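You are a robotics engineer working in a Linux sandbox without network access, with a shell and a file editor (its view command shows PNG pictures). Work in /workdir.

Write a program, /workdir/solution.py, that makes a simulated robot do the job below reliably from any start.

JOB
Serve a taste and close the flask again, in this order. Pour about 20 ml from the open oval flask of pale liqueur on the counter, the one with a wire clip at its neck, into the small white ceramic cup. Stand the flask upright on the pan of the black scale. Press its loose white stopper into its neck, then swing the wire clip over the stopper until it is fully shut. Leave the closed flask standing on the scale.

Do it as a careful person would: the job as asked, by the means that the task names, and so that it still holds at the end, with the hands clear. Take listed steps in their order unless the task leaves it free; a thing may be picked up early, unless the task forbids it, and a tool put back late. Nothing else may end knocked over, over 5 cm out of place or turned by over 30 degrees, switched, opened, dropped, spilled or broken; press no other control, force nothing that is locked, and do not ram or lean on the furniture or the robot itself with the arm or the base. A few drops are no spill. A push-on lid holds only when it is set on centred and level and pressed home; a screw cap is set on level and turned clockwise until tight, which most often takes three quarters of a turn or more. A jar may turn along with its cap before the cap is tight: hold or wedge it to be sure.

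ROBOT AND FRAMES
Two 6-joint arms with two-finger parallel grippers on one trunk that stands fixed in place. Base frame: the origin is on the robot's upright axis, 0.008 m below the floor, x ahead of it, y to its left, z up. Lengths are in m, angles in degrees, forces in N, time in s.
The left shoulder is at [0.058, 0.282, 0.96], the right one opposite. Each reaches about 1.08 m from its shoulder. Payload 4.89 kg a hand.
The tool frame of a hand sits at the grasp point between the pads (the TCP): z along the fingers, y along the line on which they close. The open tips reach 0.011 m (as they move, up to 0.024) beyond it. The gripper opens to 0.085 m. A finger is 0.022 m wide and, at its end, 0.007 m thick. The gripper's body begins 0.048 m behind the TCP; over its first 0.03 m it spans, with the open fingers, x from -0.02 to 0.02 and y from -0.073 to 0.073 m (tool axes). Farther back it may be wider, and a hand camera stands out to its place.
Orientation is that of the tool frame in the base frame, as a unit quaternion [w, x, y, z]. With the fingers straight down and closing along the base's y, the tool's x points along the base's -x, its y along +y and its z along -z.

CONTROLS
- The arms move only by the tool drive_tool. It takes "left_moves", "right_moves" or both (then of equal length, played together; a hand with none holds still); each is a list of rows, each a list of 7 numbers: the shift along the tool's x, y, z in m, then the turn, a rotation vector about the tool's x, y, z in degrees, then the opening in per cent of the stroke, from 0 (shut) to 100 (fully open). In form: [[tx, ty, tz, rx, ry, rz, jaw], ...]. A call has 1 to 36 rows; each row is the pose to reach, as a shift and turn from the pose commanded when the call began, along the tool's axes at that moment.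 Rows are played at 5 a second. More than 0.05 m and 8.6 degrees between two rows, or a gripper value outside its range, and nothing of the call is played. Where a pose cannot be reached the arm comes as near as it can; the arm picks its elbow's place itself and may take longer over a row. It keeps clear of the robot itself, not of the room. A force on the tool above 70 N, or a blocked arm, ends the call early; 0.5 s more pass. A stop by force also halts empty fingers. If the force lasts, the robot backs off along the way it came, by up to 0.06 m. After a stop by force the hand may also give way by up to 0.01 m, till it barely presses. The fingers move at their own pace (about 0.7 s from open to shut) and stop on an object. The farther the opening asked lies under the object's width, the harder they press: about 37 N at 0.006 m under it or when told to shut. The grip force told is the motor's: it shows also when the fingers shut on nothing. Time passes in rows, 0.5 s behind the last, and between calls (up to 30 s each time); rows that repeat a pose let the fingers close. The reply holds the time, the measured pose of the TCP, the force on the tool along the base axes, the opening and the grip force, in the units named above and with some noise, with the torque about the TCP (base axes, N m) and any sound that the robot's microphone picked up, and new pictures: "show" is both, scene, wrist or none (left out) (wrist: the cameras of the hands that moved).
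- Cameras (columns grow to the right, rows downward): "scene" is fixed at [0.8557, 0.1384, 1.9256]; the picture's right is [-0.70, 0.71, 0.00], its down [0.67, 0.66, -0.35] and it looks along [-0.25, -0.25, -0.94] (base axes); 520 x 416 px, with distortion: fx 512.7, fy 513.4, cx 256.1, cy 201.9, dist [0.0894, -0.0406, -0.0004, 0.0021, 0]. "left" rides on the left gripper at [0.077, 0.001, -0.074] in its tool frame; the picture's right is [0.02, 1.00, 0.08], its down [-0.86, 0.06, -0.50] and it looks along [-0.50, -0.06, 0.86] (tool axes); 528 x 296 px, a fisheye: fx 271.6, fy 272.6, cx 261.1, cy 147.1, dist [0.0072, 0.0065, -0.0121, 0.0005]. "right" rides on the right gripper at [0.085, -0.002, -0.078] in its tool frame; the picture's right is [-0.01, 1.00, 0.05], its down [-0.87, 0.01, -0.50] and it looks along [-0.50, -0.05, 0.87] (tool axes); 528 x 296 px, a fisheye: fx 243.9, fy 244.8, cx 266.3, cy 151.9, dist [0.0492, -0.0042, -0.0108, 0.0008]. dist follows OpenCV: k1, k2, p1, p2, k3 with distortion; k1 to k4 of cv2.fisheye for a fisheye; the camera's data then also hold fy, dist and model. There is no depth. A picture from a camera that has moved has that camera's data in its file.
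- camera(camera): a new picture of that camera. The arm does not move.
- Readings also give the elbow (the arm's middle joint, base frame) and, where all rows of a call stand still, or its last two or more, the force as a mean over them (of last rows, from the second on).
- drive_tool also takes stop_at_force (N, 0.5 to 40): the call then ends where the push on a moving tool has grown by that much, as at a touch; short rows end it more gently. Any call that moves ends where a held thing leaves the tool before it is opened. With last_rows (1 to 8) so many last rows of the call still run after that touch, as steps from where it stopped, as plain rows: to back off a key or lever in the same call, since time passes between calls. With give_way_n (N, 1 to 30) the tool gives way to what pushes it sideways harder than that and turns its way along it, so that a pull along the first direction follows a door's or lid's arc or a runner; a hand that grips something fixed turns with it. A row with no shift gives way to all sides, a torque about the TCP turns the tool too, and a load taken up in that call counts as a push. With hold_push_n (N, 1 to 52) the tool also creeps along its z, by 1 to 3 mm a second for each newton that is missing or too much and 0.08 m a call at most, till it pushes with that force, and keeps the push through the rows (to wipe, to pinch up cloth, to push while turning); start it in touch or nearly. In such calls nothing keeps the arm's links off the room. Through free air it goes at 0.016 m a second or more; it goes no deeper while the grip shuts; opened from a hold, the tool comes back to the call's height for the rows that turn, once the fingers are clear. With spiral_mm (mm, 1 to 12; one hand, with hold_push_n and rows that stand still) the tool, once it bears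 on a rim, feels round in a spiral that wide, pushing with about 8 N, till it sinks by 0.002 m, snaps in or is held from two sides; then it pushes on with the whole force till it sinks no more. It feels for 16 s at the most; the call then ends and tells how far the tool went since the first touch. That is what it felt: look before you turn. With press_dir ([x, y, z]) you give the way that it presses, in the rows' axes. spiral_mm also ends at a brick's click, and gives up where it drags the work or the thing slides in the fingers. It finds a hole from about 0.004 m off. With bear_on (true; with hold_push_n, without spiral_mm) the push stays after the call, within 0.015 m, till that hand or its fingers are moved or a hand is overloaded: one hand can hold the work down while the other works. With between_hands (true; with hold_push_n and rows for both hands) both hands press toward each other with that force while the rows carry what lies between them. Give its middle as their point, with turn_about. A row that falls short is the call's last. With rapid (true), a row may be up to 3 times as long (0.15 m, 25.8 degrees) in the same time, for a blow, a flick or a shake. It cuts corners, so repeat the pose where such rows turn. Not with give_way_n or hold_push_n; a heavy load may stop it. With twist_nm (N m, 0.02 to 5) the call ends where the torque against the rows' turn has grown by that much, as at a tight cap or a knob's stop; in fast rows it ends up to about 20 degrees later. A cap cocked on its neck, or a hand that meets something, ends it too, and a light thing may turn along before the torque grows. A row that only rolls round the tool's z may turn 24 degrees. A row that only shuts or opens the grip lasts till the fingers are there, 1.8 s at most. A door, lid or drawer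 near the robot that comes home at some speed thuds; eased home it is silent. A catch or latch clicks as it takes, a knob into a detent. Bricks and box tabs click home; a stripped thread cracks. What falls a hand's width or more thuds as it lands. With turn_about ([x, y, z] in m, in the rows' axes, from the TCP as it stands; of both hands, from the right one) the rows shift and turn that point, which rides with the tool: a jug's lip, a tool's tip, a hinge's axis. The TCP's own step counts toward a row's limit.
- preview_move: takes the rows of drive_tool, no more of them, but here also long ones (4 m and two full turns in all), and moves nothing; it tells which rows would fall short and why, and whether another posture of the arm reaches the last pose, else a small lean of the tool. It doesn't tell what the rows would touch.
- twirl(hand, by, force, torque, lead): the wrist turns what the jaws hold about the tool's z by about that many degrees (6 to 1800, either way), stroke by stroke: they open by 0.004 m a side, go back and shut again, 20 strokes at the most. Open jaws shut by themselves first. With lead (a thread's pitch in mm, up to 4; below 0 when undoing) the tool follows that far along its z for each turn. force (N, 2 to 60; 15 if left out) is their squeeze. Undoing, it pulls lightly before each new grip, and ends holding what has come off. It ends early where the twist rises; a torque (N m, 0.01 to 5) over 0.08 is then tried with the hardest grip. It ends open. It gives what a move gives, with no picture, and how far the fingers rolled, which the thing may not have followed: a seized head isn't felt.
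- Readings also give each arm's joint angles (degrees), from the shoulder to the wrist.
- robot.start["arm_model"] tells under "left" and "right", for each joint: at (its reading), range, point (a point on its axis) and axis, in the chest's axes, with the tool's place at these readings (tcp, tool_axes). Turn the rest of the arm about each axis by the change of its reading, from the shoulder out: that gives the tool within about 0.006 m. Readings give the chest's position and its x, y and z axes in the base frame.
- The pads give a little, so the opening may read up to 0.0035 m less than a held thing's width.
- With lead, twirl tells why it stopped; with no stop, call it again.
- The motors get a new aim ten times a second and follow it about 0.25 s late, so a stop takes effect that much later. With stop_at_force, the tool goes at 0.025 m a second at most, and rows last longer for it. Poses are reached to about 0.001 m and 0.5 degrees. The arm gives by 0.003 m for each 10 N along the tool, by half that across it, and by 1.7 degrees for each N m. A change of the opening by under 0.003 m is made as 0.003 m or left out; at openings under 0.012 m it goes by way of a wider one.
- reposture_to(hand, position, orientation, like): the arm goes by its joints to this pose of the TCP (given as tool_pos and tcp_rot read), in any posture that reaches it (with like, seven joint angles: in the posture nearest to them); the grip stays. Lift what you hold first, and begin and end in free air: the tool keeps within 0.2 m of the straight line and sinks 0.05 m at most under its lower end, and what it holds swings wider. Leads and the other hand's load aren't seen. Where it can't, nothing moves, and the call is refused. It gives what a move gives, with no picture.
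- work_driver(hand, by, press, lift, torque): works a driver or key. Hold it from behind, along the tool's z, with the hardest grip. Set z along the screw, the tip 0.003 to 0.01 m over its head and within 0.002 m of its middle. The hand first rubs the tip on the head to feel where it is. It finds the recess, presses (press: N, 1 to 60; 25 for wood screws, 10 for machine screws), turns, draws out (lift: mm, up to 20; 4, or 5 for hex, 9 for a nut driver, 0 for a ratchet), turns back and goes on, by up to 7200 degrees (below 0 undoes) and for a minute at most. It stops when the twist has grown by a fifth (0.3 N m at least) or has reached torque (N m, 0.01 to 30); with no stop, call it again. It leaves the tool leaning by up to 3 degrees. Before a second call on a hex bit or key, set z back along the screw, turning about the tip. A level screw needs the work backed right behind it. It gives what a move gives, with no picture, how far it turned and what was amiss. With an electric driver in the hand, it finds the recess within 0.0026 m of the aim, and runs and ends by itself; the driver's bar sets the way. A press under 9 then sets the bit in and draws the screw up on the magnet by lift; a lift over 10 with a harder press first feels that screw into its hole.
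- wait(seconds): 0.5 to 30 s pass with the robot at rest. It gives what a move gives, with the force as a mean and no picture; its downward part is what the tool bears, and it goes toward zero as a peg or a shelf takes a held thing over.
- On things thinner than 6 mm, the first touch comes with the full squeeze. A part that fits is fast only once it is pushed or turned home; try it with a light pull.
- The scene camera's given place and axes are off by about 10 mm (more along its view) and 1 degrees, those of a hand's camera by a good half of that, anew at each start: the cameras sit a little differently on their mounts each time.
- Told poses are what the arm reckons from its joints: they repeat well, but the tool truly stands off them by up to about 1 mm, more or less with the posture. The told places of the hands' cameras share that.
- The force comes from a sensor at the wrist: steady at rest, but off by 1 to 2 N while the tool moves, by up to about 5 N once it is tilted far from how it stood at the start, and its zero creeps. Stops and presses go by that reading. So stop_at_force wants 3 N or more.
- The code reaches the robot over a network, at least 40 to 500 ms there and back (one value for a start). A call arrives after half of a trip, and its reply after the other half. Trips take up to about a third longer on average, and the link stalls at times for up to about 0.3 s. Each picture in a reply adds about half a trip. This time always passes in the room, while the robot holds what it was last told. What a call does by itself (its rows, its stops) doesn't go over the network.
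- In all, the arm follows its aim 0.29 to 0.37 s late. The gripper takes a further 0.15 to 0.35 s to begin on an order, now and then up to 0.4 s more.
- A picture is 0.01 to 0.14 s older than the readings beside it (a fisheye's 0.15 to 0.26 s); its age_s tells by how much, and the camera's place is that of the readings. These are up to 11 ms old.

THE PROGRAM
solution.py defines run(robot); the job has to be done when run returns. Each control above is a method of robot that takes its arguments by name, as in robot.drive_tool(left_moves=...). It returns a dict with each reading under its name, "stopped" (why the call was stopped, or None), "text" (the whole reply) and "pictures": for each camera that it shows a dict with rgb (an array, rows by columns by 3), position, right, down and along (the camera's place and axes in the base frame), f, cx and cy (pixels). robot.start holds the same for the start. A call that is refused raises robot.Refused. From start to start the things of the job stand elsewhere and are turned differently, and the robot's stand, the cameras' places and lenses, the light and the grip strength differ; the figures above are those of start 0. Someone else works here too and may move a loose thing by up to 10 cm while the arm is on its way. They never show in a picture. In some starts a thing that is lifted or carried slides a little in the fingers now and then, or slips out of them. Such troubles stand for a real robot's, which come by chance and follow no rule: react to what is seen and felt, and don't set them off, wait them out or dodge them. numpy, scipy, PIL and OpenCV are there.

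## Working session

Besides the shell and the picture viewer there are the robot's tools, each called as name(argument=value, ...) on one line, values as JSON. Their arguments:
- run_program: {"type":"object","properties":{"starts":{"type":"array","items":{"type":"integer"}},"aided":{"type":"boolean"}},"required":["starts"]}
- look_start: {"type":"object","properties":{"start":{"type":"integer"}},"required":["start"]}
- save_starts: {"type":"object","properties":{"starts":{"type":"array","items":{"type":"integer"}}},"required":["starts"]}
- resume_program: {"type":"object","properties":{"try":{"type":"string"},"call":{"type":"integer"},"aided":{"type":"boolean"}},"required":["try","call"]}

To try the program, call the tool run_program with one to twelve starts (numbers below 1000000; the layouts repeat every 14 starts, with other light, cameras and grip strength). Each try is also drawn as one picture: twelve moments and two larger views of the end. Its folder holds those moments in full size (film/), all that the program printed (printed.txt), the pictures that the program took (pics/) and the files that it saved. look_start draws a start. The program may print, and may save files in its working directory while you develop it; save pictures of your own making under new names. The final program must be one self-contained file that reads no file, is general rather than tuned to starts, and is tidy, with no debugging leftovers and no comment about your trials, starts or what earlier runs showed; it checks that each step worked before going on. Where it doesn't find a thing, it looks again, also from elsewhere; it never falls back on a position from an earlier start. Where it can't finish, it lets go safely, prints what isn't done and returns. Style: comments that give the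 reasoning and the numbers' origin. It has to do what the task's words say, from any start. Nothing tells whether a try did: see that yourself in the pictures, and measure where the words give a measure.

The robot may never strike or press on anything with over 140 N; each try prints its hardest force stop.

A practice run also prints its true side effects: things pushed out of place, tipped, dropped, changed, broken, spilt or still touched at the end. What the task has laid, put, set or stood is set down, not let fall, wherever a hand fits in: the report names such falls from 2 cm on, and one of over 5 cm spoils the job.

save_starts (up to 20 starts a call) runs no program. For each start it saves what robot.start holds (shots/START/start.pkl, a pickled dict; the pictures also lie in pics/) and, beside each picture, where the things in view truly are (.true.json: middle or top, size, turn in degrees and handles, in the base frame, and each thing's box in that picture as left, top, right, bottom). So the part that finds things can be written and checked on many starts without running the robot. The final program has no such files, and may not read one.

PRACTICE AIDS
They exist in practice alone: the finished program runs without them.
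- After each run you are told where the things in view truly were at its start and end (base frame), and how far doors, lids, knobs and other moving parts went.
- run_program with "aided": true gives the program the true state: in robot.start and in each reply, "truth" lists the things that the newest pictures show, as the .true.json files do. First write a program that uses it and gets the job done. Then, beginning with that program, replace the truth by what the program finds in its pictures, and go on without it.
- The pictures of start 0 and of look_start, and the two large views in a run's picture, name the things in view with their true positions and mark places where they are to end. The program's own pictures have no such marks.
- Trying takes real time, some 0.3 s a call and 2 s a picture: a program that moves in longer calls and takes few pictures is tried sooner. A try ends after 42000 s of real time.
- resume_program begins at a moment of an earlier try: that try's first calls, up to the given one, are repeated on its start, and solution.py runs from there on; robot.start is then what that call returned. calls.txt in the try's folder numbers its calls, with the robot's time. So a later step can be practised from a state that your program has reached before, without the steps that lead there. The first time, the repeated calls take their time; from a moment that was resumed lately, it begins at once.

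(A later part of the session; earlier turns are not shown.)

```bash
cd /workdir && cat src/50_room.py src/60_plan.py
```

```text
# ------------------------------------------------------------------------ looking and travelling

# Poses (x, y, z, yaw, pitch) of the right hand for the first look round; the left mirrors them.
# They stay 0.1 m above the flask, and turn the hand widely, which the calibration needs.
SURVEY = [(0.58, -0.22, 1.17, 200, 108), (0.8, -0.27, 1.17, 250, 110), (0.64, 0.0, 1.17, 165, 100),
          (0.76, -0.1, 1.15, 90, 50), (0.62, -0.22, 1.15, 50, 35)]
ASIDE = (0.42, -0.38, 1.22, 180, 90)
AMPLE = 0.03                                     # a margin beyond which more is no better
Lookout = namedtuple("Lookout", "pose flipped eye margin")


class Room:
    """What is known of the counter and the things on it, and how a hand gets about there."""

    def __init__(self, robot):
        self.robot, readings = robot, dict(robot.start)
        self.left, self.right = self.arms = [Arm(robot, s, readings) for s in ("left", "right")]
        self.cameras = {"left": Camera((0.006, 0.6)), "right": Camera((0.006, 0.6)),
                        "scene": Camera((0.011, 1.0))}
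        self.mounts = {}                         # each hand's camera in its tool frame
        self.counter = USUAL_HEIGHT
        self.things = {}                         # by name; what a hand carries is not among them
        self.missing = set()                     # names of those that have to be found anew
        self.pan_on_scale = np.eye(4)
        self.clutter = NOTHING

    def other(self, arm):
        return self.right if arm is self.left else self.left

    @property
    def pan(self):
        return self.things["scale"].pose @ self.pan_on_scale

    def look(self, arm=None):
        """A new picture from this hand's camera, or from the scene camera."""
        name = arm.side if arm else "scene"
        picture = self.robot.camera(camera=name)["pictures"][name]
        bare = np.vstack([each.spheres(load=NOTHING) for each in self.arms])
        return View(self.cameras[name], picture, bare)

    def obstacles(self, *without):
        return np.vstack([thing.spheres() for name, thing in self.things.items()
                          if name not in without] + [NOTHING])

    def margins(self, arm, poses, flipped, obstacles, gap=None, load=None):
        """The room that each tool pose leaves, up to the first that is out of reach.

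        5 degrees at a joint count as 1 cm."""
        for pose in poses:
            joints = arm.solve(pose, flipped)
            if arm.leeway(joints) <= 0:
                yield -1.0
                return
            spheres = arm.spheres(joints, gap, load)
            own = spheres[:len(spheres) - len(arm.load if load is None else load)]
            # The other things are known only roughly: they bar a place of work, but not a way.
            yield min(AMPLE, 0.002 * arm.leeway(joints), gap_between(spheres, obstacles),
                      (own[:, 2] - own[:, 3]).min() - self.counter,
                      max(0.001, 0.005 + gap_between(spheres, self.clutter)))

    def margin(self, *how):
        return min(self.margins(*how))

    def ways(self, arm, ends, flipped, obstacles, load):
        """Free ways between two tool poses, each as a merit and its rows: direct, over the top,
        and by way of home. A load goes calmly and stays upright."""
        pace, links = (CALM, [straight]) if len(load) else (BRISK, [straight, arm.swing])
        routes = [ends]
        for via, height in itertools.product(([], [arm.home]), (0.12, 0.18, 0.24, 0.31)):
            first, last = (shifted(end, UP * max(0, self.counter + height - end[2, 3]))
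                           for end in ends)
            routes.append([ends[0], first, *via, last, ends[1]])
        for route, link in itertools.product(routes, links):
            rows = [pose for a, b in zip(route, route[1:]) for pose in link(a, b, pace)]
            margins = np.array(list(self.margins(arm, rows, flipped, obstacles, None, load)))
            if margins.min() > 0:                # a row with half the room counts four times
                yield -((AMPLE / margins) ** 2).sum(), rows

    def travel(self, arm, goal, flipped=None):
        """Move a hand through free air; its wrist changes posture only at home."""
        if flipped not in (None, arm.flipped):
            self.travel(arm, arm.home)
            arm.reposture(arm.home, flipped)
        if np.all(np.less(apart(arm.pose, goal), (0.003, 2))):
            return
        obstacles = np.vstack([self.obstacles(), self.other(arm).spheres()])
        rows = best_of(self.ways(arm, [arm.pose, goal], arm.flipped, obstacles, arm.load))
        if rows is None:
            raise Trouble(f"the {arm.side} hand finds no free way")
        arm.follow(rows + [goal])
        if apart(arm.pose, goal)[0] > 0.006:
            raise Trouble(f"the {arm.side} hand fell short of its aim")

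    def withdraw(self, arm):
        """Take a hand home from wherever a trouble left it, first backing it out along its
        fingers and then rising, since things near it may not be where they were."""
        for step in (-0.08 * arm.pose[:3, 2], 0.1 * UP, 0.1 * UP):
            goal = shifted(arm.pose, step)
            others = np.vstack([self.obstacles(), self.other(arm).spheres()])
            if arm.pose[2, 3] < self.counter + 0.27 and self.margin(arm, [goal], arm.flipped, others) > 0:
                arm.move(goal)
        self.travel(arm, arm.home)

    def lookouts(self, arm, target, distance, elevations, obstacles, postures):
        """Free poses from which this hand's camera looks straight at the target."""
        for flipped, elevation, yaw, roll in itertools.product(
                postures, elevations, range(0, 360, 20), range(0, 360, 45)):
            eye = backed(tool_pose(target, yaw, elevation), distance)
            pose = eye @ make_pose(rotation=UP * roll) @ np.linalg.inv(self.mounts[arm.side])
            margin = self.margin(arm, [pose], flipped, obstacles)
            if margin > 0.012 and pose[0, 3] > AREA_X[0]:
                yield Lookout(pose, flipped, eye[:3, 3], margin)

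    def look_round(self, arm, target, count):
        """Pictures of the target from sides that differ as much as this hand can manage."""
        obstacles = np.vstack([self.obstacles(), self.other(arm).spheres()])
        # High enough for the flask to pass under the hand, wherever it may have been put.
        choice = [lookout for distance in (0.34, 0.44) for lookout in self.lookouts(
            arm, target, distance, (45, 65), obstacles, [arm.flipped])
            if lookout.pose[2, 3] > self.counter + 0.26 and lookout.margin > 0.02]
        views = [self.look()]
        while choice and len(views) <= count:
            eyes = [unit(view.place - target) for view in views]
            merits = [cdist([unit(each.eye - target)], eyes).min() - 2 * math.dist(each.eye, target)
                      - apart(arm.pose, each.pose)[1] / 400 for each in choice]
            self.travel(arm, choice.pop(int(np.argmax(merits))).pose)
            views.append(self.look(arm))
        return views

    def survey(self):
        """Look at the counter from ten hand poses and the scene camera, and find everything."""
        def visit(arm, x, y, z, yaw, pitch):
            arm.move(tool_pose((x, y * arm.sign, z), yaw * arm.sign, pitch), BRISK)

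        for arm in self.arms:
            visit(arm, *ASIDE)
        views = [self.look()]
        for arm in self.arms:
            for numbers in SURVEY:
                visit(arm, *numbers)
                views.append(self.look(arm))
            self.mounts[arm.side] = np.linalg.inv(arm.pose) @ views[-1].told
            arm.move(arm.home, BRISK)
        self.counter = calibrate(views, list(self.cameras.values()))
        self.mounts = {side: told @ self.cameras[side].error for side, told in self.mounts.items()}
        self.missing = {name for name in SIGNS if not self.find(name, views)}
        self.find_missing(self.arms)
        self.clutter = other_things(views, self.counter, self.things.values())

    def find(self, name, views):
        """Search these pictures for a thing, on the counter and on the pan, and note it."""
        shape = self.things[name].shape if name in self.things else SIGNS[name].shape
        heights = (0,) if shape is SCALE else (0, SCALE_HEIGHT)
        found = [search(shape, views, self.counter + height) for height in heights]
        thing = best_of((thing.support, thing) for thing in found if thing)
        if thing:
            self.things[name] = thing
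            if shape is SCALE:
                self.pan_on_scale = np.linalg.inv(thing.pose) @ pan_of(thing, views)
        return bool(thing)

    def find_missing(self, arms):
        """Look for each missing thing from several sides, with one hand after the other."""
        for name in sorted(self.missing):
            near = self.things[name].pose[:2, 3] if name in self.things else (np.mean(AREA_X), 0)
            views = []
            for height, arm in itertools.product((0.05, 0.12), arms):
                views += self.look_round(arm, np.array([*near, self.counter + height]), 4)
                self.travel(arm, arm.home)
                if self.find(name, views):
                    self.missing.remove(name)
                    break
            else:
                raise Trouble(f"the {name} is not to be found")

    def miss(self, name):
        self.missing.add(name)
        raise Trouble(f"the {name} is not where it was")

    def confirm(self, name, *arms):
        """See with these hands' cameras and the scene's that nobody has moved a thing."""
        known, turns = self.things[name], len(SIGNS[name].yaws) > 1
        views = [self.look(arm) for arm in (*arms, None)]
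        seen = fit(known, views, (0.008, 0.008, 0, 0, 0, 6 * turns, 0))
        if seen.support < SIGNS[name].least or apart(known.pose, seen.pose)[0] > 0.008:
            self.miss(name)
        self.things[name] = seen


# ------------------------------------------------------------------------------------ planning

# The flask is gripped across its thin side where it is widest. Steeper than 20 degrees, the
# hand's camera would meet the neck.
GRIP_HEIGHT, GRIP_PITCHES, GRIP_OPENING = 0.078, (18, 10, 2), 0.07
APPROACH = 0.12                                  # from where the camera sees all of the flask
LIFT = 0.05
NECK_GRIP = (-0.004, 0, 0.189)                   # steep fingers then end just above the open clip
FIRST_TILT, LAST_TILT = 56, 112                  # even a brimful flask pours nothing at the first
# The stopper is taken 60 degrees steep, which the right arm can keep all the way to the pan. With
# the TCP this far above the stopper's foot, the finger tips end 2 mm above the plug.
STEEP, STOPPER_GRIP, STOPPER_OPENING = 60, (-0.003, 0, 0.0335), 0.044
BODY_HOLD, LIP_HOLD = 0.1, 0.17                  # heights at which the left hand holds the flask
HOLD_OPENING = 0.06
FORK_GAP = 0.0265                                # clears the stopper, but not the clip's wires

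Grip = namedtuple("Grip", "arm flipped flask")   # the flask's pose is in the tool frame
Pour = namedtuple("Pour", "yaw lean")            # which way the flask tips, and how the hand slopes


def holding(grip, flask_pose):
    """The tool pose that brings the gripped flask to this pose."""
    return flask_pose @ np.linalg.inv(grip.flask.pose)


def lifted(room, grip):
    """The tool pose from which the flask is carried on: as it is now, or will be once lifted."""
    flask = room.things.get("flask")
    return shifted(holding(grip, flask.pose), UP * LIFT) if flask else grip.arm.pose


def can_carry(room, grip, start, goal):
    """Both poses may be in reach, and yet a joint's limit lie between them."""
    return any(room.ways(grip.arm, [start, goal], grip.flipped, room.obstacles("flask"),
                         grip.flask.spheres()))


def flask_grips(room, by_neck=False):
    """The ways to grip the standing flask, each with its margin, the roomiest first.

    Held by its neck it can't pour, but it can be reached from any side."""
    flask, grips = room.things["flask"], []
    if by_neck:
        holds = [make_pose(rotation=UP * way) @ tool_pose(np.multiply(NECK_GRIP, flask.size), 0, STEEP)
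                 for way in range(0, 360, 45)]
    else:
        holds = [tool_pose(UP * GRIP_HEIGHT * flask.size, way, pitch)
                 for way in (0, 180) for pitch in GRIP_PITCHES]
    for arm, hold, flipped in itertools.product(room.arms, holds, (True, False)):
        poses = [backed(flask.pose @ hold, back) for back in np.linspace(0, APPROACH, 7)]
        margin = room.margin(arm, poses + [shifted(poses[0], UP * 0.08)], flipped,
                             room.obstacles("flask"), GRIP_OPENING)
        if margin > 0.006 and not len(arm.load):
            grips.append((Grip(arm, flipped, flask.at(np.linalg.inv(hold))), margin))
    return sorted(grips, key=lambda pair: -pair[1])


def pour_pose(room, grip, pour, tilt):
    """The tool pose with the flask's lip over the cup, as low as flask and hand allow.

    The flask tips away from its clip, which so stays on top, and by `lean` away from the hand,
    which so stays clear of the counter."""
    cup, flask = room.things["cup"], grip.flask
    way = heading(90 - math.copysign(pour.lean, flask.pose[2, 0]))
    pose = make_pose(rotation=UP * (pour.yaw - yaw_of(way))) @ make_pose(
        rotation=np.cross(UP, way) * tilt)
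    lip = apply(pose, (UP * FLASK_HEIGHT + way * LIP_RADIUS) * flask.size)
    rim = cup.spot(UP * CUP_HEIGHT)
    # Single drops fly on along the neck: the lower and the nearer the lip, the more the cup catches.
    tool = holding(grip, shifted(pose, rim - heading(pour.yaw) * 0.012 - lip))
    spheres = placed(tool, np.vstack([flask.spheres(), hand_spheres(FLASK_THICKNESS)]))
    beside = np.linalg.norm(spheres[:, :2] - rim[:2], axis=1) - spheres[:, 3] - CUP_RADIUS
    floor = np.interp(beside, (-0.004, 0.02), (rim[2] + 0.001, room.counter + 0.012))
    spare = 0.001 * max(0, 76 - tilt)            # higher while it is far from pouring
    return shifted(tool, UP * ((floor + spheres[:, 3] - spheres[:, 2]).max() + spare))


def pour_start(room, grip, pour):
    """The tool pose with the flask upright, from which it is tipped about the grip."""
    pose = pour_pose(room, grip, pour, 0)
    pose[:3, 3] = pour_pose(room, grip, pour, FIRST_TILT)[:3, 3] + UP * LIFT
    return pose


def plan_pour(room, grips):
    """The roomiest way to pour at which the other hand sees the level: grip, pour, lookout."""
    ways = []
    for (grip, margin), lean, yaw in itertools.product(grips, (25, 12), range(0, 360, 10)):
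        pour = Pour(yaw, lean)
        if grip.arm.leeway(grip.arm.solve(pour_pose(room, grip, pour, 90), grip.flipped)) <= 0:
            continue
        poses = [pour_pose(room, grip, pour, tilt) for tilt in np.linspace(FIRST_TILT, 104, 4)]
        poses += straight(poses[0], pour_start(room, grip, pour), (0.1, 30))
        room_left = [room.margin(grip.arm, [pose], grip.flipped, room.obstacles("flask", "cup"),
                                 FLASK_THICKNESS, grip.flask.spheres()) for pose in poses]
        merit = min(margin, *room_left) + np.mean([margin, *room_left]) / 2 + lean / 1e4
        if min(room_left) > 0.003:
            ways.append((merit, grip, pour, poses))
    best = (0.0, None)
    for merit, grip, pour, poses in sorted(ways, key=lambda way: -way[0]):
        if merit <= best[0]:
            break
        if can_carry(room, grip, lifted(room, grip), pour_start(room, grip, pour)):
            sight, lookout = plan_watch(room, grip, pour, poses)
            if merit * sight > best[0]:
                best = (merit * sight, (grip, pour, lookout))
    return best[1]


def plan_watch(room, grip, pour, poses):
    """The other hand's best lookout on the cup's far wall, and how good it is (0 to 1)."""
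    cup, watcher = room.things["cup"], room.other(grip.arm)
    pourer = [grip.arm.spheres(grip.arm.solve(pose, grip.flipped), FLASK_THICKNESS,
                               grip.flask.spheres()) for pose in poses]
    obstacles = np.vstack([room.obstacles("flask"), *pourer])
    target = cup.spot(UP * CUP_HEIGHT) - heading(pour.yaw) * 0.03        # the neck is to show too
    best = (0.0, 0.0, None)
    # From under 60 degrees the rim hides the level; from over 75 the wall shrinks to nothing.
    for distance in (0.19, 0.24, 0.32):
        for lookout in room.lookouts(watcher, target, distance, (52, 60, 68), obstacles, (False, True)):
            steep = math.degrees(math.asin(unit(lookout.eye - cup.spot(UP * 0.024))[2]))
            if not 60 < steep < 72:
                continue
            _, in_sight = wall_in_sight(cup, (0.012, 0.024), lookout.eye, np.vstack(pourer[1:4]))
            sight = min(1, in_sight.sum(axis=1).min() / 9) * min(1, lookout.margin / 0.02)
            merit = (sight + in_sight.mean() / 2 - distance - 0.05 * (lookout.flipped != watcher.flipped)
                     - apart(watcher.home, lookout.pose)[1] / 2000)
            if sight > 0.5 and merit > best[0]:
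                best = (merit, sight, lookout)
        if best[1] == 1:
            break
    return best[1:]


class Closing:
    """The hands' poses for closing the standing flask.

    The left hand comes level along the clip's hinge; the right one comes steeply across it."""

    def __init__(self, room, flask):
        self.flask = flask
        wide = flask.pose[:3, 0]
        self.hinge = yaw_of(wide * np.sign(wide @ (flask.pose[:3, 3] - room.left.shoulder)))
        self.yaw = self.hinge + 90
        self.shutting = heading(yaw_of(wide) + 90)           # the way the clip's bar ends its swing
        self.pushed = self.shutting @ heading(self.yaw) > 0  # or is it pulled from the far side?

    def hold(self, height):
        # With the finger tips, 12 mm short of the TCP: that leaves more room for the right hand.
        return backed(tool_pose(self.flask.spot(UP * height), self.hinge, 0), 0.012)

    def overlook(self):
        """Short of the mouth, where the camera sees it, the clip and the fingers from above."""
        place = self.flask.spot(UP * FLASK_HEIGHT) + UP * 0.068 - heading(self.yaw) * 0.04
        return tool_pose(place, self.yaw, STEEP)

    def seat(self, stopper_in_hand):
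        """The tool pose with the stopper's plug just at the mouth."""
        pose = tool_pose(self.flask.spot(UP * FLASK_HEIGHT), self.yaw, STEEP)
        return pose @ make_pose(-stopper_in_hand[:3, 3])

    def pinch(self, angle):
        """The pads on the clip's corners. They grip the last 9 mm of its side wires."""
        wire = clip_wire(angle)
        middle = wire.mean(axis=0) + (wire[1] - wire[0]) * (0.5 - 0.0045 / CLIP_REACH)
        return backed(tool_pose(self.flask.spot(middle), self.yaw, STEEP), 0.014)

    def fork(self, beyond):
        """The fingers behind the clip's corners, this far past the neck's axis."""
        pose = tool_pose(self.flask.spot(UP * CLOSED_HEIGHT) + self.shutting * beyond, self.yaw, 65)
        # They push with the front edge of their tips, or pull with their backs 4 mm above those.
        return pose @ make_pose((-0.011, 0, -0.022) if self.pushed else (0.011, 0, -0.02))

    def margin(self, room):
        """The least room that the two arms have for all this."""
        obstacles = room.obstacles("flask", "stopper")
        holds = [backed(self.hold(height), back)
                 for height in (BODY_HOLD, LIP_HOLD) for back in (0, 0.04, 0.08)]
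        works = [self.pinch(CLIP_OPEN), self.fork(-0.02), self.fork(0.03),
                 shifted(self.fork(0), UP * 0.04)]
        return min(room.margin(room.left, holds, True, obstacles, 0.06, NOTHING),
                   room.margin(room.right, works, False, obstacles, 0.04, NOTHING))


def setting_margin(room, grip, flask_pose):
    """The room for setting the gripped flask down at this pose and drawing the hand back."""
    tool = holding(grip, flask_pose)
    return min(room.margin(grip.arm, [backed(tool, back) for back in (0, 0.04, 0.08)], grip.flipped,
                           room.obstacles("flask"), GRIP_OPENING, NOTHING),
               room.margin(grip.arm, [shifted(tool, UP * 0.05)], grip.flipped,
                           room.obstacles("flask"), FLASK_THICKNESS, grip.flask.spheres()))


def best_in_reach(room, grip, rated):
    """The best of these rated flask poses to which there is a way, or None."""
    for _, pose in sorted(rated, key=lambda pair: -pair[0]):
        if can_carry(room, grip, lifted(room, grip), shifted(holding(grip, pose), UP * LIFT)):
            return pose
    return None


def plan_stand(room, grip):
    """A pose on the pan that this grip reaches and where the flask can be closed, or None.

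    It is as near the pan's middle as the left arm's reach allows; 4 cm off, the foot is still
    1 cm inside the pan's edge."""
    middle = room.pan[:3, 3]
    outward = yaw_of(middle - room.left.shoulder)
    poses = []
    for off, turn, way in itertools.product(np.arange(5) * 0.01, range(-20, 41, 5), (0, 180)):
        pose = make_pose(middle - heading(outward) * off, UP * (outward + turn + way))
        margin = setting_margin(room, grip, pose)
        if margin > 0.002:
            margin = min(margin, Closing(room, grip.flask.at(pose)).margin(room), 0.014)
        if margin > 0.002:
            poses.append((margin - off / 8 - abs(turn) / 3e4, pose))
    return best_in_reach(room, grip, poses)


def plan_rest(room, grip):
    """A free pose on the counter where this grip can leave the flask and either hand can take it.

    It lies no nearer to the robot than the other things do, so that it is on the counter."""
    places = np.array([thing.pose[:3, 3] for thing in room.things.values()])
    poses = []
    for x, y, yaw in itertools.product(places[:, 0].min() + np.arange(4) * 0.04,
                                       np.linspace(-0.2, 0.2, 9), range(0, 360, 30)):
        pose = make_pose((x, y, room.counter), UP * yaw)
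        margin = min(gap_between(grip.flask.at(pose).spheres(), room.obstacles("flask")) / 2,
                     setting_margin(room, grip, pose))
        if margin > 0.004:
            poses.append((margin * (2 + abs(heading(yaw)[0]) - 2 * abs(y) - x), pose))
    pose = best_in_reach(room, grip, poses)
    if pose is None:
        raise Trouble("there is no free place for the flask")
    return pose
```

```bash
cd /workdir && cat src/70_job.py
```

```text
# ------------------------------------------------------------------------------------- the job

TASTE = 20.0                                     # ml
TRIES = 5                                        # for each step


class Job:
    """The steps. Each one checks its result; after a Trouble and recover() it can begin again."""

    def __init__(self, robot):
        self.room = Room(robot)
        self.left, self.right = self.room.arms
        self.grip = None                         # on the flask, while it is carried
        self.stopper = None                      # in the right hand's frame, while it is carried
        self.taken = {}                          # by arm: what it carries, as that stood before

    @staticmethod
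    def clasp(arm, width, name, opening=0.0):
        """Shut the fingers on a thing, the last bit from near by so as not to knock it."""
        arm.grip(width + 0.009)
        too_wide = arm.grip(opening) - width
        if not -0.005 < too_wide < 0.003 or arm.read("grip_force") < 3:   # the pads give 3.5 mm
            arm.grip(width + 0.02)
            raise Trouble(f"the fingers didn't get hold of the {name}")

    # ---- the flask

    def take_flask(self, choose):
        """Lift the flask with the grip that `choose` picks from a list. If none suits it, the
        flask is first moved to a handier place."""
        room = self.room
        for _ in range(3):
            grips = flask_grips(room)
            grip = choose(grips)
            if grip:
                return self.lift_flask(grip)
            grips += flask_grips(room, by_neck=True)
            grip = next((grip for grip, _ in grips if plan_rest(room, grip) is not None), None)
            if not grip:
                break
            self.lift_flask(grip)
            self.set_flask_down(plan_rest(room, self.grip))
        raise Trouble("the flask can't be gripped as needed")

    def lift_flask(self, grip):
        room, arm = self.room, grip.arm
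        arm.grip(GRIP_OPENING)
        room.travel(arm, backed(holding(grip, room.things["flask"].pose), APPROACH), grip.flipped)
        for back in (APPROACH / 2, 0):
            room.confirm("flask", arm)
            arm.move(backed(holding(grip, room.things["flask"].pose), back))
        self.clasp(arm, FLASK_THICKNESS * grip.flask.size, "flask")
        self.grip, self.taken[arm] = grip, room.things.pop("flask")
        arm.load = grip.flask.spheres()
        arm.nudge(UP * LIFT)
        self.inspect_grip()
        if apart(grip.flask.pose, self.grip.flask.pose)[0] > 0.03:       # the pads are off its flat
            self.set_flask_down(self.taken[arm].pose)
            raise Trouble("the flask slid too far in the fingers")

    def track_flask(self, views, height):
        """Note how the flask now sits between the pads, along which it can slide and turn; most
        of all its axis at this height. Returns by how much it has turned."""
        tool = self.grip.arm.pose
        thought = self.grip.flask.at(tool @ self.grip.flask.pose)
        spans = (0.008, 0, 0.008, 0, 8, 0, 0)
        guesses = []
        for slide, turn in itertools.product(np.arange(5) * -0.012, (-12, 0, 12)):
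            guess = fit(thought.changed([0, 0, slide, 0, turn, 0, 0]), views, spans, rounds=(1,))
            guesses.append((guess.support - 0.04 * bool(slide or turn), guess))
        seen = fit(best_of(guesses), views, spans)
        if seen.support < SIGNS["flask"].least:
            raise Trouble("the flask can't be seen in the fingers")
        turn = apart(thought.pose, seen.pose)[1]
        if turn < 4:                             # glass and liqueur show two outlines, 3 mm apart
            slide = seen.spot(UP * height) - thought.spot(UP * height)
            seen, turn = thought.at(shifted(thought.pose, slide)), 0.0
        self.grip = self.grip._replace(flask=seen.at(np.linalg.inv(tool) @ seen.pose))
        self.grip.arm.load = self.grip.flask.spheres()
        return turn

    def inspect_grip(self):
        """Look at the upright flask with the other hand, to know where its foot is."""
        room, arm = self.room, self.grip.arm
        middle = apply(arm.pose, self.grip.flask.spot(UP * 0.1))
        self.track_flask(room.look_round(room.other(arm), middle, 2) + [room.look(arm)], 0)

    def set_flask_down(self, pose):
        if pose is None:
            raise Trouble("this grip reaches no place for the flask")
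        room, arm = self.room, self.grip.arm
        other = room.other(arm)
        room.travel(other, other.home)
        room.travel(arm, shifted(holding(self.grip, pose), UP * LIFT))
        self.inspect_grip()
        room.confirm("scale", other)
        tool = holding(self.grip, pose)
        # Down till the surface has taken over the flask's weight of 3 N, at last at 5 mm a second.
        heights = [*np.arange(arm.pose[2, 3] - tool[2, 3], 0.012, -0.003),
                   *np.arange(0.012, -0.015, -0.001)]
        arm.move(shifted(tool, UP * heights[0]), SLOW)
        if not arm.follow([shifted(tool, UP * height) for height in heights], stop_at_force=4):
            arm.nudge(UP * LIFT)
            raise Trouble("the flask met no surface to stand on")
        arm.grip(arm.gap + 0.006)                # it settles on its foot, still caged
        arm.grip(GRIP_OPENING)
        room.things["flask"], self.grip, arm.load = self.grip.flask.at(pose), None, NOTHING
        arm.move(backed(arm.pose, 0.08))
        room.confirm("flask", other)
        for each in (other, arm):
            room.travel(each, each.home)

    # ---- pouring

    def pour(self):
        room = self.room

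        def choose(grips):                       # if possible one that also reaches the pan
            to_pan = [pair for pair in grips if plan_stand(room, pair[0]) is not None]
            plan = plan_pour(room, to_pan) or plan_pour(room, grips)
            return plan and plan[0]

        if not self.grip:
            self.take_flask(choose)
        plan = plan_pour(room, [(self.grip, AMPLE)])
        if not plan:
            self.set_flask_down(plan_rest(room, self.grip))
            raise Trouble("this grip can't pour into the cup")
        (arm, _, _), pour, lookout = plan
        watcher = room.other(arm)
        room.travel(watcher, watcher.home)
        room.travel(arm, pour_start(room, self.grip, pour))
        watcher.grip(STROKE)
        room.travel(watcher, lookout.pose, lookout.flipped)
        room.confirm("cup", watcher)
        self.fill_cup(pour, watcher)
        volume = self.read_cup(room.look(watcher))
        if volume < TASTE - 2:
            raise Trouble(f"the cup holds only about {volume:.0f} ml")
        print(f"The cup holds about {volume:.0f} ml.")

    def read_cup(self, view):
        cup = fit(self.room.things["cup"], [view], (0.003, 0.003, 0, 0, 0, 0, 0))
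        if cup.support < SIGNS["cup"].least:
            raise Trouble("the cup is no longer under the flask")
        volume = millilitres(cup, view, placed(self.grip.arm.pose, self.grip.arm.load))
        if volume is None:
            raise Trouble("the level in the cup can't be seen")
        return volume

    def fill_cup(self, pour, watcher):
        """Dip the flask for a second at a time, and read the level when it has settled.

        A steady dribble would spatter past the cup, and could only be stopped as fast as the
        network allows. As measured, a dip of d degrees past the first drop gives d * d / 4 ml,
        and each 20 ml that are gone put the first drop off by a degree."""
        room, arm = self.room, self.grip.arm

        def tipped(tilt):
            return pour_pose(room, self.grip, pour, tilt)

        dip, volume, aim = FIRST_TILT + 6, 0.0, tipped(FIRST_TILT)
        arm.move(aim)
        try:
            for _ in range(45):
                view = room.look(watcher)
                before, volume = volume, self.read_cup(view)
                if volume > TASTE - 0.8 or dip > LAST_TILT:
                    break
                if volume < before - 2:
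                    raise Trouble("the level in the cup can't be read")
                gained = max(volume - before, 0.4 if volume else 1.0)    # less may not show
                wanted = min(TASTE - volume, max(2, 0.4 * (TASTE - volume)), 4)
                dip += gained / 20 + 2 * (math.sqrt(wanted) - math.sqrt(gained))
                dip += 2 * (dip < 74 and volume - before < 0.5)          # here a degree gives little
                dip -= min(self.track_flask([view], FLASK_HEIGHT), 2)    # it may tip more now
                rows = straight(aim, tipped(dip - 6), SLOW)
                rows += [tipped(dip - less) for less in (4, 2, 0, 0, 0, 2, 4, *[6] * 8)]
                arm.follow(rows, aim)
                aim = rows[-1]
        finally:
            # The lip stays over the cup till the last drop is in.
            arm.follow([tipped(dip - 6 - less) for less in range(0, 21, 3)], aim)
            arm.move(pour_start(room, self.grip, pour))

    # ---- onto the scale

    def stand(self):
        """Stand the flask where it can be closed on the pan, unless it stands there already."""
        room = self.room

        def choose(grips):
            return next((grip for grip, _ in grips if plan_stand(room, grip) is not None), None)

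        if self.grip and plan_stand(room, self.grip) is None:
            self.set_flask_down(plan_rest(room, self.grip))
        if not self.grip:
            if self.on_pan() and Closing(room, room.things["flask"]).margin(room) > 0:
                return
            self.take_flask(choose)
        self.set_flask_down(plan_stand(room, self.grip))

    def on_pan(self):
        x, y, z = np.abs(step_between(self.room.pan, self.room.things["flask"].pose)[0])
        return max(x, y) < 0.052 and z < 0.008   # the pan's half, less the foot's

    @contextmanager
    def flask_held(self, height, width):
        """Hold the standing flask with the left hand, or it would tip under the right one's push.

        Gives the poses for closing it, from both hands' cameras, and the right one's picture."""
        room, arm = self.room, self.left
        self.face_flask(height)
        room.confirm("flask", arm, self.right)
        flask = room.things["flask"]
        arm.move(Closing(room, flask).hold(height))
        self.clasp(arm, width * flask.size, "flask")
        try:
            views = [room.look(arm), room.look(self.right)]
            flask = fit(flask, views, (0.004, 0.004, 0, 1.5, 1.5, 4, 0))     # a grip may lean it
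            if flask.support < SIGNS["flask"].least:
                raise Trouble("the flask's neck can't be seen")
            yield Closing(room, flask), views[1]
        finally:
            arm.grip(arm.gap + 0.005)            # it settles on its foot, still caged
            arm.grip(HOLD_OPENING)
            arm.move(backed(arm.pose, 0.08))

    def face_flask(self, height):
        """Bring the open left hand before the flask, and the right one's camera above it."""
        closing = Closing(self.room, self.room.things["flask"])
        self.room.travel(self.right, closing.overlook(), flipped=False)
        if self.left.opening != HOLD_OPENING:
            self.left.grip(HOLD_OPENING)
        self.room.travel(self.left, backed(closing.hold(height), 0.08), flipped=True)

    # ---- the stopper

    def stopper_grasp(self, place):
        """The roomiest tool pose for a stopper that stands at this place, and its heading."""
        room = self.room
        towards = heading(Closing(room, room.things["flask"]).yaw)
        grasps = []
        for yaw in range(0, 360, 10):
            pose = make_pose(place, UP * yaw) @ tool_pose(STOPPER_GRIP, 0, STEEP)
            rooms = [room.margin(self.right, [backed(pose, back)], False, room.obstacles("stopper"),
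                                 STOPPER_OPENING, NOTHING) for back in (0, 0.02, 0.04, 0.07)]
            if min(rooms) > -0.002:
                grasps.append((min(rooms) + np.mean(rooms) + heading(yaw) @ towards / 500, (pose, yaw)))
        if not grasps:
            raise Trouble("the right hand has no room at the stopper")
        return best_of(grasps)

    def take_stopper(self):
        room, arm = self.room, self.right
        pose, yaw = self.stopper_grasp(room.things["stopper"].pose[:3, 3])
        arm.grip(STOPPER_OPENING)
        room.travel(arm, backed(pose, 0.07), flipped=False)
        for back in (0.03, 0):
            room.confirm("stopper", arm)
            upright = make_pose(room.things["stopper"].pose[:3, 3], UP * yaw)
            arm.move(backed(upright @ tool_pose(STOPPER_GRIP, 0, STEEP), back), SLOW, stop_at_force=5)
        self.clasp(arm, 2 * STOPPER_RADIUS, "stopper")
        self.taken[arm] = room.things.pop("stopper")
        self.stopper = self.taken[arm].at(np.linalg.inv(arm.pose) @ upright)
        arm.load = self.stopper.spheres()
        arm.nudge(UP * LIFT)

    def put_stopper_back(self):
        room, arm = self.room, self.right
        pose, _ = self.stopper_grasp(self.taken[arm].pose[:3, 3])
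        room.travel(arm, shifted(pose, UP * 0.025))
        arm.move(shifted(pose, UP * -0.004), (0.002, 1), stop_at_force=3)
        arm.grip(STOPPER_OPENING)
        room.things["stopper"], self.stopper, arm.load = self.taken[arm], None, NOTHING
        arm.nudge(UP * LIFT)

    def plug(self):
        room, arm = self.room, self.right
        self.stand()
        if not self.stopper:
            self.take_stopper()
        with self.flask_held(BODY_HOLD, FLASK_THICKNESS) as (closing, view):
            seen = fit(self.stopper.at(arm.pose @ self.stopper.pose), [view], (0.006, *[0] * 6))
            if seen.support > SIGNS["stopper"].least:
                self.stopper = seen.at(np.linalg.inv(arm.pose) @ seen.pose)
            snapped = self.press_stopper(closing.seat(self.stopper.pose))
            if snapped:
                arm.grip(STOPPER_OPENING)
                self.stopper, arm.load = None, NOTHING
                room.things["flask"].shape = flask_shape(plugged=True)
            arm.nudge(UP * 0.03)
        if not snapped:
            self.put_stopper_back()              # it may sit askew in the fingers by now
            raise Trouble("the stopper didn't snap in")

    def press_stopper(self, seat):
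        arm = self.right
        arm.move(shifted(seat, UP * 0.02), SLOW)
        arm.heard = ""
        arm.move(shifted(seat, UP * 0.002), SLOW, stop_at_force=3)
        for force in (20, 45):                   # most often about 10 N are enough
            arm.drive([arm.row()] * 4, hold_push_n=force, spiral_mm=4,
                      press_dir=(-seat[2, :3]).tolist())
            if "snap" in arm.heard:
                return True
        return False

    # ---- the clip

    def clip_angle(self):
        """Look at the plugged flask with both hands, and note the clip's angle that fits best."""
        self.face_flask(BODY_HOLD)
        flask, views = self.room.things["flask"], [self.room.look(arm) for arm in self.room.arms]

        def fitted(angle, slack):
            thing = Thing(flask_shape(True, angle), flask.pose, flask.size)
            thing = fit(thing, views, (slack, slack, 0, 0, 0, 1000 * slack, 0), rounds=(1, 0.4))
            return thing.support, (angle, thing)

        angle, flask = best_of(fitted(angle, 0.005) for angle in range(0, CLIP_OPEN + 1, 5))
        angle, flask = best_of(fitted(each, 0.001) for each in range(CLIP_OPEN + 1)
                               if abs(each - angle) < 5)
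        if flask.support < SIGNS["flask"].least:
            self.room.miss("flask")
        self.room.things["flask"] = flask
        return angle

    def swing_clip(self, closing, angle):
        """Pinch the clip by its corners and lead it up its arc till it bears on the stopper."""
        arm, width = self.right, CLIP_WIDTH * closing.flask.size
        arm.grip(width + 0.012)
        above = closing.pinch(angle)
        above[2, 3] = arm.pose[2, 3]
        arm.move(above)
        arm.move(closing.pinch(angle), SLOW, stop_at_force=5)
        free = arm.force()
        # Lightly, since the wires have to turn between the pads.
        self.clasp(arm, width, "clip", opening=width - 0.0027)
        angles = np.linspace(angle, 6, math.ceil(angle / 8) + 1)
        try:
            for here, there in zip(angles, angles[1:]):
                step = (closing.pinch(there) - closing.pinch(here))[:3, 3]
                push = arm.read("force") - free
                if push @ unit(step) < (-7 if here < 30 else -15) or np.linalg.norm(push) > 25:
                    break
                # Yield across the arc by about as much as the two arms bend: 0.25 mm per newton.
                arm.nudge(step + 0.00025 * (push - unit(step) * (push @ unit(step))))
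        finally:
            arm.grip(width + 0.012)
            arm.nudge(UP * 0.04)

    def press_clip(self, closing):
        """Press the clip over the stopper till it clicks, which takes up to 50 N. The left hand
        holds against that right under the stopper. Both arms bend, so both advance."""
        left, right, way = self.left, self.right, closing.shutting
        right.grip(FORK_GAP * closing.flask.size)
        right.move(shifted(closing.fork(-0.02), UP * 0.03))
        right.move(closing.fork(-0.02), SLOW, stop_at_force=5)
        free = right.force()
        right.heard = ""
        right.move(closing.fork(-0.003), (0.002, 1), stop_at_force=3)

        def advance(steps):
            rows = {}
            for arm, sign in ((right, 1), (left, -1)):
                shift = sign * 0.0015 * way @ arm.pose[:3, :3]
                # The push twists the left wrist and pads by 0.3 degrees a step; turn against it.
                turn = 0.3 * (arm is left) * np.cross(way, UP) @ arm.pose[:3, :3]
                rows[f"{arm.side}_moves"] = [arm.row(step * shift, step * turn) for step in steps]
            return right.note(self.room.robot.drive_tool(**rows))["stopped"]

        done = 0
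        while "click" not in right.heard and done < 26 and math.dist(right.read("force"), free) < 60:
            done += 1
            if advance([1, 1]):
                break
        if done:
            advance(-np.arange(1, done + 1))
        right.nudge(-way * 0.008)
        right.nudge(UP * 0.04)
        return "click" in right.heard

    def shut_clip(self):
        self.stand()
        angle = self.clip_angle()
        if angle > 15:
            with self.flask_held(BODY_HOLD, FLASK_THICKNESS) as (closing, _):
                self.swing_clip(closing, angle)
            if self.clip_angle() > 15:
                raise Trouble("the clip didn't come all the way up")
        with self.flask_held(LIP_HOLD, 2 * LIP_RADIUS) as (closing, _):
            clicked = self.press_clip(closing)
        # Short of its catch it rests at 5.6 degrees; the pictures tell its angle to about 2.
        if self.clip_angle() > (8 if clicked else 1):
            raise Trouble("the clip didn't click shut")

    # ---- between the steps

    def finish(self):
        """With the hands clear, see that the closed flask still stands on the pan."""
        if not self.on_pan():
            self.stand()
        self.face_flask(BODY_HOLD)
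        self.room.confirm("flask", *self.room.arms)
        for arm in (self.right, self.left):
            self.room.travel(arm, arm.home)

    def recover(self):
        """Note what has slipped out, take the hands home unless they carry the flask, and look
        for whatever is missing."""
        room = self.room
        for arm in (self.right, self.left):
            if len(arm.load) and arm.grip(0) < 0.012:
                thing = self.taken[arm]
                print(f"The {thing.shape.name} has slipped out of the fingers.")
                below = make_pose((*arm.pose[:2, 3], room.counter))
                room.things[thing.shape.name] = thing.at(below)
                room.missing.add(thing.shape.name)
                arm.load = NOTHING
                if thing.shape is STOPPER:
                    self.stopper = None
                else:
                    self.grip = None
        free = [arm for arm in (self.right, self.left) if not (self.grip and self.grip.arm is arm)]
        for arm in free:
            room.withdraw(arm)
        room.find_missing(free)

    def let_go(self):
        """Set down what is still carried, and take the hands clear."""
        if self.grip:
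            self.set_flask_down(plan_rest(self.room, self.grip))
        if self.stopper:
            self.put_stopper_back()
        for arm in (self.right, self.left):
            self.room.withdraw(arm)


def succeeds(robot, action):
    try:
        action()
    except (Trouble, robot.Refused) as trouble:
        print(f"Trouble: {trouble}.")
        return False
    return True


def run(robot):
    job = Job(robot)
    steps = [("finding the things", job.room.survey), ("pouring the taste", job.pour),
             ("standing the flask on the scale", job.stand), ("pressing the stopper in", job.plug),
             ("shutting the clip", job.shut_clip), ("leaving the closed flask", job.finish)]
    for number, (_, step) in enumerate(steps):
        for _ in range(TRIES):
            if succeeds(robot, step):
                break
            succeeds(robot, job.recover)
        else:
            succeeds(robot, job.let_go)
            print("Not done: " + ", ".join(name for name, _ in steps[number:]) + ".")
            return
    print("Done: the taste is poured, and the closed flask stands on the scale.")
```

```bash
cd /workdir && ls . dev && cat dev/build.sh dev/ed.py dev/rec.py dev/x_full.py dev/brief.py dev/t_plan.py
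```

```text
.:
__pycache__
dev
pics
runs
shots
solution.py
src
src_bak2
start0

dev:
base.py
brief.py
build.sh
calls.py
e1.py
e2.py
e3.py
e4.py
e5.py
e6.py
e7.py
ed.py
load.py
mont.py
rec.py
t1.py
t2.py
t3.py
t4.py
t5.py
t6.py
t7.py
t8.py
t_cal.py
t_fits.py
t_pale.py
t_plan.py
t_pour.py
t_pour2.py
t_slip.py
t_spill.py
t_survey.py
t_track.py
x_full.py
x_spit.py
x_survey.py
x_sw.py
x_weigh.py
#!/bin/sh
cd /workdir
if [ -z "$1" ]; then cat src/*.py > solution.py; else cat src/*.py dev/rec.py "$@" > solution.py; fi
python -m py_compile solution.py && wc -l solution.py
def rep(p,old,new,n=1):
    s=open(p).read(); assert s.count(old)>=1,(p,old[:60]); assert n==0 or s.count(old)==n,(p,old[:60],s.count(old)); open(p,'w').write(s.replace(old,new))
def between(p,a,b,new):
    s=open(p).read(); i=s.index(a); j=s.index(b,i) if b else len(s); open(p,'w').write(s[:i]+new+s[j:])


# ---- dev harness
import pickle as _pk, inspect as _ins
np.set_printoptions(precision=4, suppress=True, linewidth=170)
class _Rec:
    def __init__(s, robot):
        s._r = robot; s.start = robot.start; s.Refused = robot.Refused; s.log = [('start', {}, dict(robot.start), [])]; s.truth = {}
        s._t(robot.start)
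    def _t(s, r):
        for th in r.get('truth') or []: s.truth[th['name']] = th
    def __getattr__(s, name):
        f = getattr(s._r, name)
        def call(**kw):
            r = f(**kw); s._t(r)
            fr = _ins.currentframe(); st = []
            while fr: st.append(fr.f_code.co_name); fr = fr.f_back
            s.log.append((name, kw, r, [x for x in st[1:] if x!='g'][:8]))
            if r.get('heard') or (r.get('stopped') and 'stop_at_force' not in kw): _dbg(len(s.log)-1,'EVENT',st[3:5],r.get('heard'),(r.get('stopped') or '')[:150])
            return r
        return call
    def save(s): _pk.dump(s.log, open('log.pkl', 'wb'))
import traceback, os
_FL,_CU,_ST='large clip top flask','ceramic tasting cup','bottle stopper'
def _err(robot,thing):
    nm={'flask':_FL,'cup':_CU,'stopper':_ST,'scale':'kitchen scale'}.get(thing.shape.name); t=robot.truth.get(nm)
    if not t: return ''
    c=thing.spot(UP*t['size'][2]/2); tilt=math.degrees(math.acos(min(1,thing.pose[2,2])))
    return 'err %s tilt %.1f/%s'%(np.round((c-t['centre'])*1000,1),tilt,t['tilt'])+(' yaw %.1f'%((yaw_of(thing.pose[:,0])-t['yaw']+180)%360-180) if nm==_FL and tilt<30 else '')
def _T(t): return t and (t.shape.__dict__,t.pose,t.size)
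def _unT(t):
    if not t: return t
    if isinstance(t[0],str): return Thing(SIGNS[t[0]].shape,*t[1:])
    if t[0]['name']!='flask': return Thing(SIGNS[t[0]['name']].shape,*t[1:])
    s=Shape.__new__(Shape); s.__dict__.update(t[0]); return Thing(s,*t[1:])
def _state(job):
    r=job.room
    return dict(cams={k:c.__dict__ for k,c in r.cameras.items()},room={k:getattr(r,k) for k in('mounts','counter','pan_on_scale','clutter','missing')},things={k:_T(t) for k,t in r.things.items()},
        taken={k.side:_T(t) for k,t in job.taken.items()},stopper=_T(job.stopper),grip=job.grip and (job.grip.arm.side,job.grip.flipped,_T(job.grip.flask)),arms=[(a.opening,a.load) for a in r.arms])
def _restore(job,d,k):
    S=_pk.load(open(f'/workdir/{d}/state{k}.pkl','rb')); r=job.room
    for k,c in r.cameras.items(): c.__dict__.update(S['cams'][k])
    r.__dict__.update(S['room']); r.things={k:_unT(t) for k,t in S['things'].items()}; job.taken={getattr(r,k,r.right):_unT(t) for k,t in S['taken'].items()}; job.stopper=_unT(S['stopper'])
    if S['grip']: job.grip=Grip(getattr(r,S['grip'][0]),S['grip'][1],_unT(S['grip'][2]))
    for a,(o,l) in zip(r.arms,S['arms']): a.opening,a.load=o,l
    _pk.dump((S['cams'],r.counter),open('cal.pkl','wb'))
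    r.left.force()
_LOG=[]; _FITS=[]
def _dbg(*a): _LOG.append(' '.join(str(x) for x in a))
def _hook(robot):
    def wrap(cls,name,after=None,before=None):
        if not hasattr(cls,name): return
        f=getattr(cls,name)
        def g(self,*a,**k):
            if before: before(self,*a)
            try: r=f(self,*a,**k)
            except Exception as e:
                if not getattr(e,'seen',0): _dbg(len(robot.log)-1,name,'RAISED',repr(e))
                e.seen=1; raise
            if after: after(self,r,*a)
            return r
        setattr(cls,name,g)
    n=lambda:len(robot.log)-1
    wrap(Room,'look',lambda s,r,*a:setattr(r,'k',n()))
    f0=fit
    def fit2(thing,views,spans,*a,**k):
        r=f0(thing,views,spans,*a,**k); who=_ins.currentframe().f_back.f_code.co_name
        if who in('confirm','track_flask','flask_held','plug','read_cup'):
            _FITS.append((who,[v.k for v in views],_T(thing),spans,_T(r),r.support))
            if who!='read_cup': _dbg(n(),who,thing.shape.name,'sup %.2f'%r.support,'moved %.1f %.1f'%tuple(np.multiply(apart(thing.pose,r.pose),(1000,1))),_err(robot,r))
        return r
    globals()['fit']=fit2
    wrap(Room,'find',lambda s,r,name,*a:_dbg(n(),'find',name,r and 'sup %.2f size %.3f '%(s.things[name].support,s.things[name].size)+_err(robot,s.things[name])))
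    wrap(Job,'clip_angle',lambda s,r,*a:_dbg(n(),'clip',r,robot.truth.get('wire clip',{}).get('now'),'sup %.2f'%s.room.things['flask'].support,_err(robot,s.room.things['flask'])))
    wrap(Job,'read_cup',lambda s,r,*a:_dbg(n(),'cup %.1f'%r,'tilt %.1f'%math.degrees(math.acos(min(1,(s.grip.arm.pose@s.grip.flask.pose)[2,2])))))
    c0=calibrate
    def cal2(views,cams):
        h=c0(views,cams); _pk.dump(({k:c.__dict__ for k,c in zip(('left','right','scene'),cams)},h),open('cal.pkl','wb')); return h
    globals()['calibrate']=cal2
    for st in('pour','stand','plug','shut_clip','fill_cup','recover','finish'):
        wrap(Job,st,before=lambda s,*a,st=st:(_dbg(n(),'STEP',st),_pk.dump(_state(s),open(f'state{n()}.pkl','wb'))))
def _main(robot,body):
    robot=_Rec(robot); _hook(robot)
    try: body(robot)
    except Exception: print(traceback.format_exc()[-700:])
    finally: robot.save(); open('debug.txt','w').write('\n'.join(_LOG)+'\n'); _pk.dump(_FITS,open('fits.pkl','wb'))
_run=run
def run(robot): _main(robot,_run)
import sys,re
for d in sys.argv[1:]:
    L=open(d+'/debug.txt').read().split('\n'); print('==',d)
    cups=[l.split() for l in L if re.match(r'\d+ cup ',l)]
    print('  cup',' '.join('%s@%s'%(c[2],c[4]) for i,c in enumerate(cups) if float(c[2])>0 or (i+1<len(cups) and float(cups[i+1][2])>0) or any(float(x[2])>0 for x in cups[:i])))
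    print('  clip',[tuple(l.split()[2:4]) for l in L if re.match(r'\d+ clip ',l)])
    for i,l in enumerate(L):
        m=re.search(r'err \[(.*?)\]',l); s=re.search(r'sup (\S+)',l)
        big=m and max(abs(float(x)) for x in m.group(1).split())>3.5 and 'scale' not in l
        if 'RAISED' in l or ('EVENT' in l and not re.search("snap|click",l)) or big or (s and float(s.group(1))<0.17) or (i+1<len(L) and 'RAISED' in L[i+1]): print('  ',l[:135])
import sys; sys.path.insert(0,'dev')
from load import *
def make_room(n):
    d=run_dir(n); views,cams,h,truth,log=load_log(d)
    room=Room(SimpleNamespace(start=log[0][2])); room.cameras=cams; room.counter=h
    F=pickle.load(open(d+'/found.pkl','rb'))
    for sh in(FLASK,CUP,STOPPER,SCALE): room.things[sh.name]=Thing(sh,*F[sh.name])
    room.pan_on_scale=np.linalg.inv(room.things['scale'].pose)@pan_of(room.things['scale'],views)
    room.clutter=other_things(views,h,room.things.values())
    for a,v in zip(room.arms,(views[1],views[6])): room.mounts[a.side]=np.linalg.inv(Arm(None,a.side,v.rd).pose)@v.pose
    room.err=np.linalg.norm(room.pan[:3,3]-truth[PA]['top'])
    return room
def gd(room,g):
    t=holding(g,room.things['flask'].pose); return '%s%s y%.0f p%.0f'%(g.arm.side[0],'F' if g.flipped else 'N',yaw_of(t[:,2]),-np.degrees(np.arcsin(t[2,2])))
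if __name__=='__main__':
  for n in map(int,sys.argv[1:]):
    room=make_room(n); t0=time.time()
    G=list(flask_grips(room)); S=[plan_stand(room,g) for g,m in G]; t1=time.time()
    print(n,'pan err %.1f'%(room.err*1000),len(room.clutter),[gd(room,g)+' %.0f %s'%(m*1000,'-' if s is None else 'S') for (g,m),s in zip(G,S)])
    p=plan_pour(room,[g for g,s in zip(G,S) if s is not None])
    if p:
        g,pour,lk=p; s=plan_stand(room,g); c=Closing(room,g.flask.at(s))
        print('   ',gd(room,g),pour,'watch',lk.flipped,np.round(lk.eye-room.things['cup'].pose[:3,3],2),'%.3f'%lk.margin,'stand off %.0f hinge %.0f'%(1000*apart(s,room.pan)[0],c.hinge),c.pushed,'%.3f'%c.margin(room),'t %.1f %.1f'%(t1-t0,time.time()-t1),flush=True)
    else: print('    NONE', 'pour only:',plan_pour(room,G) is not None)
```

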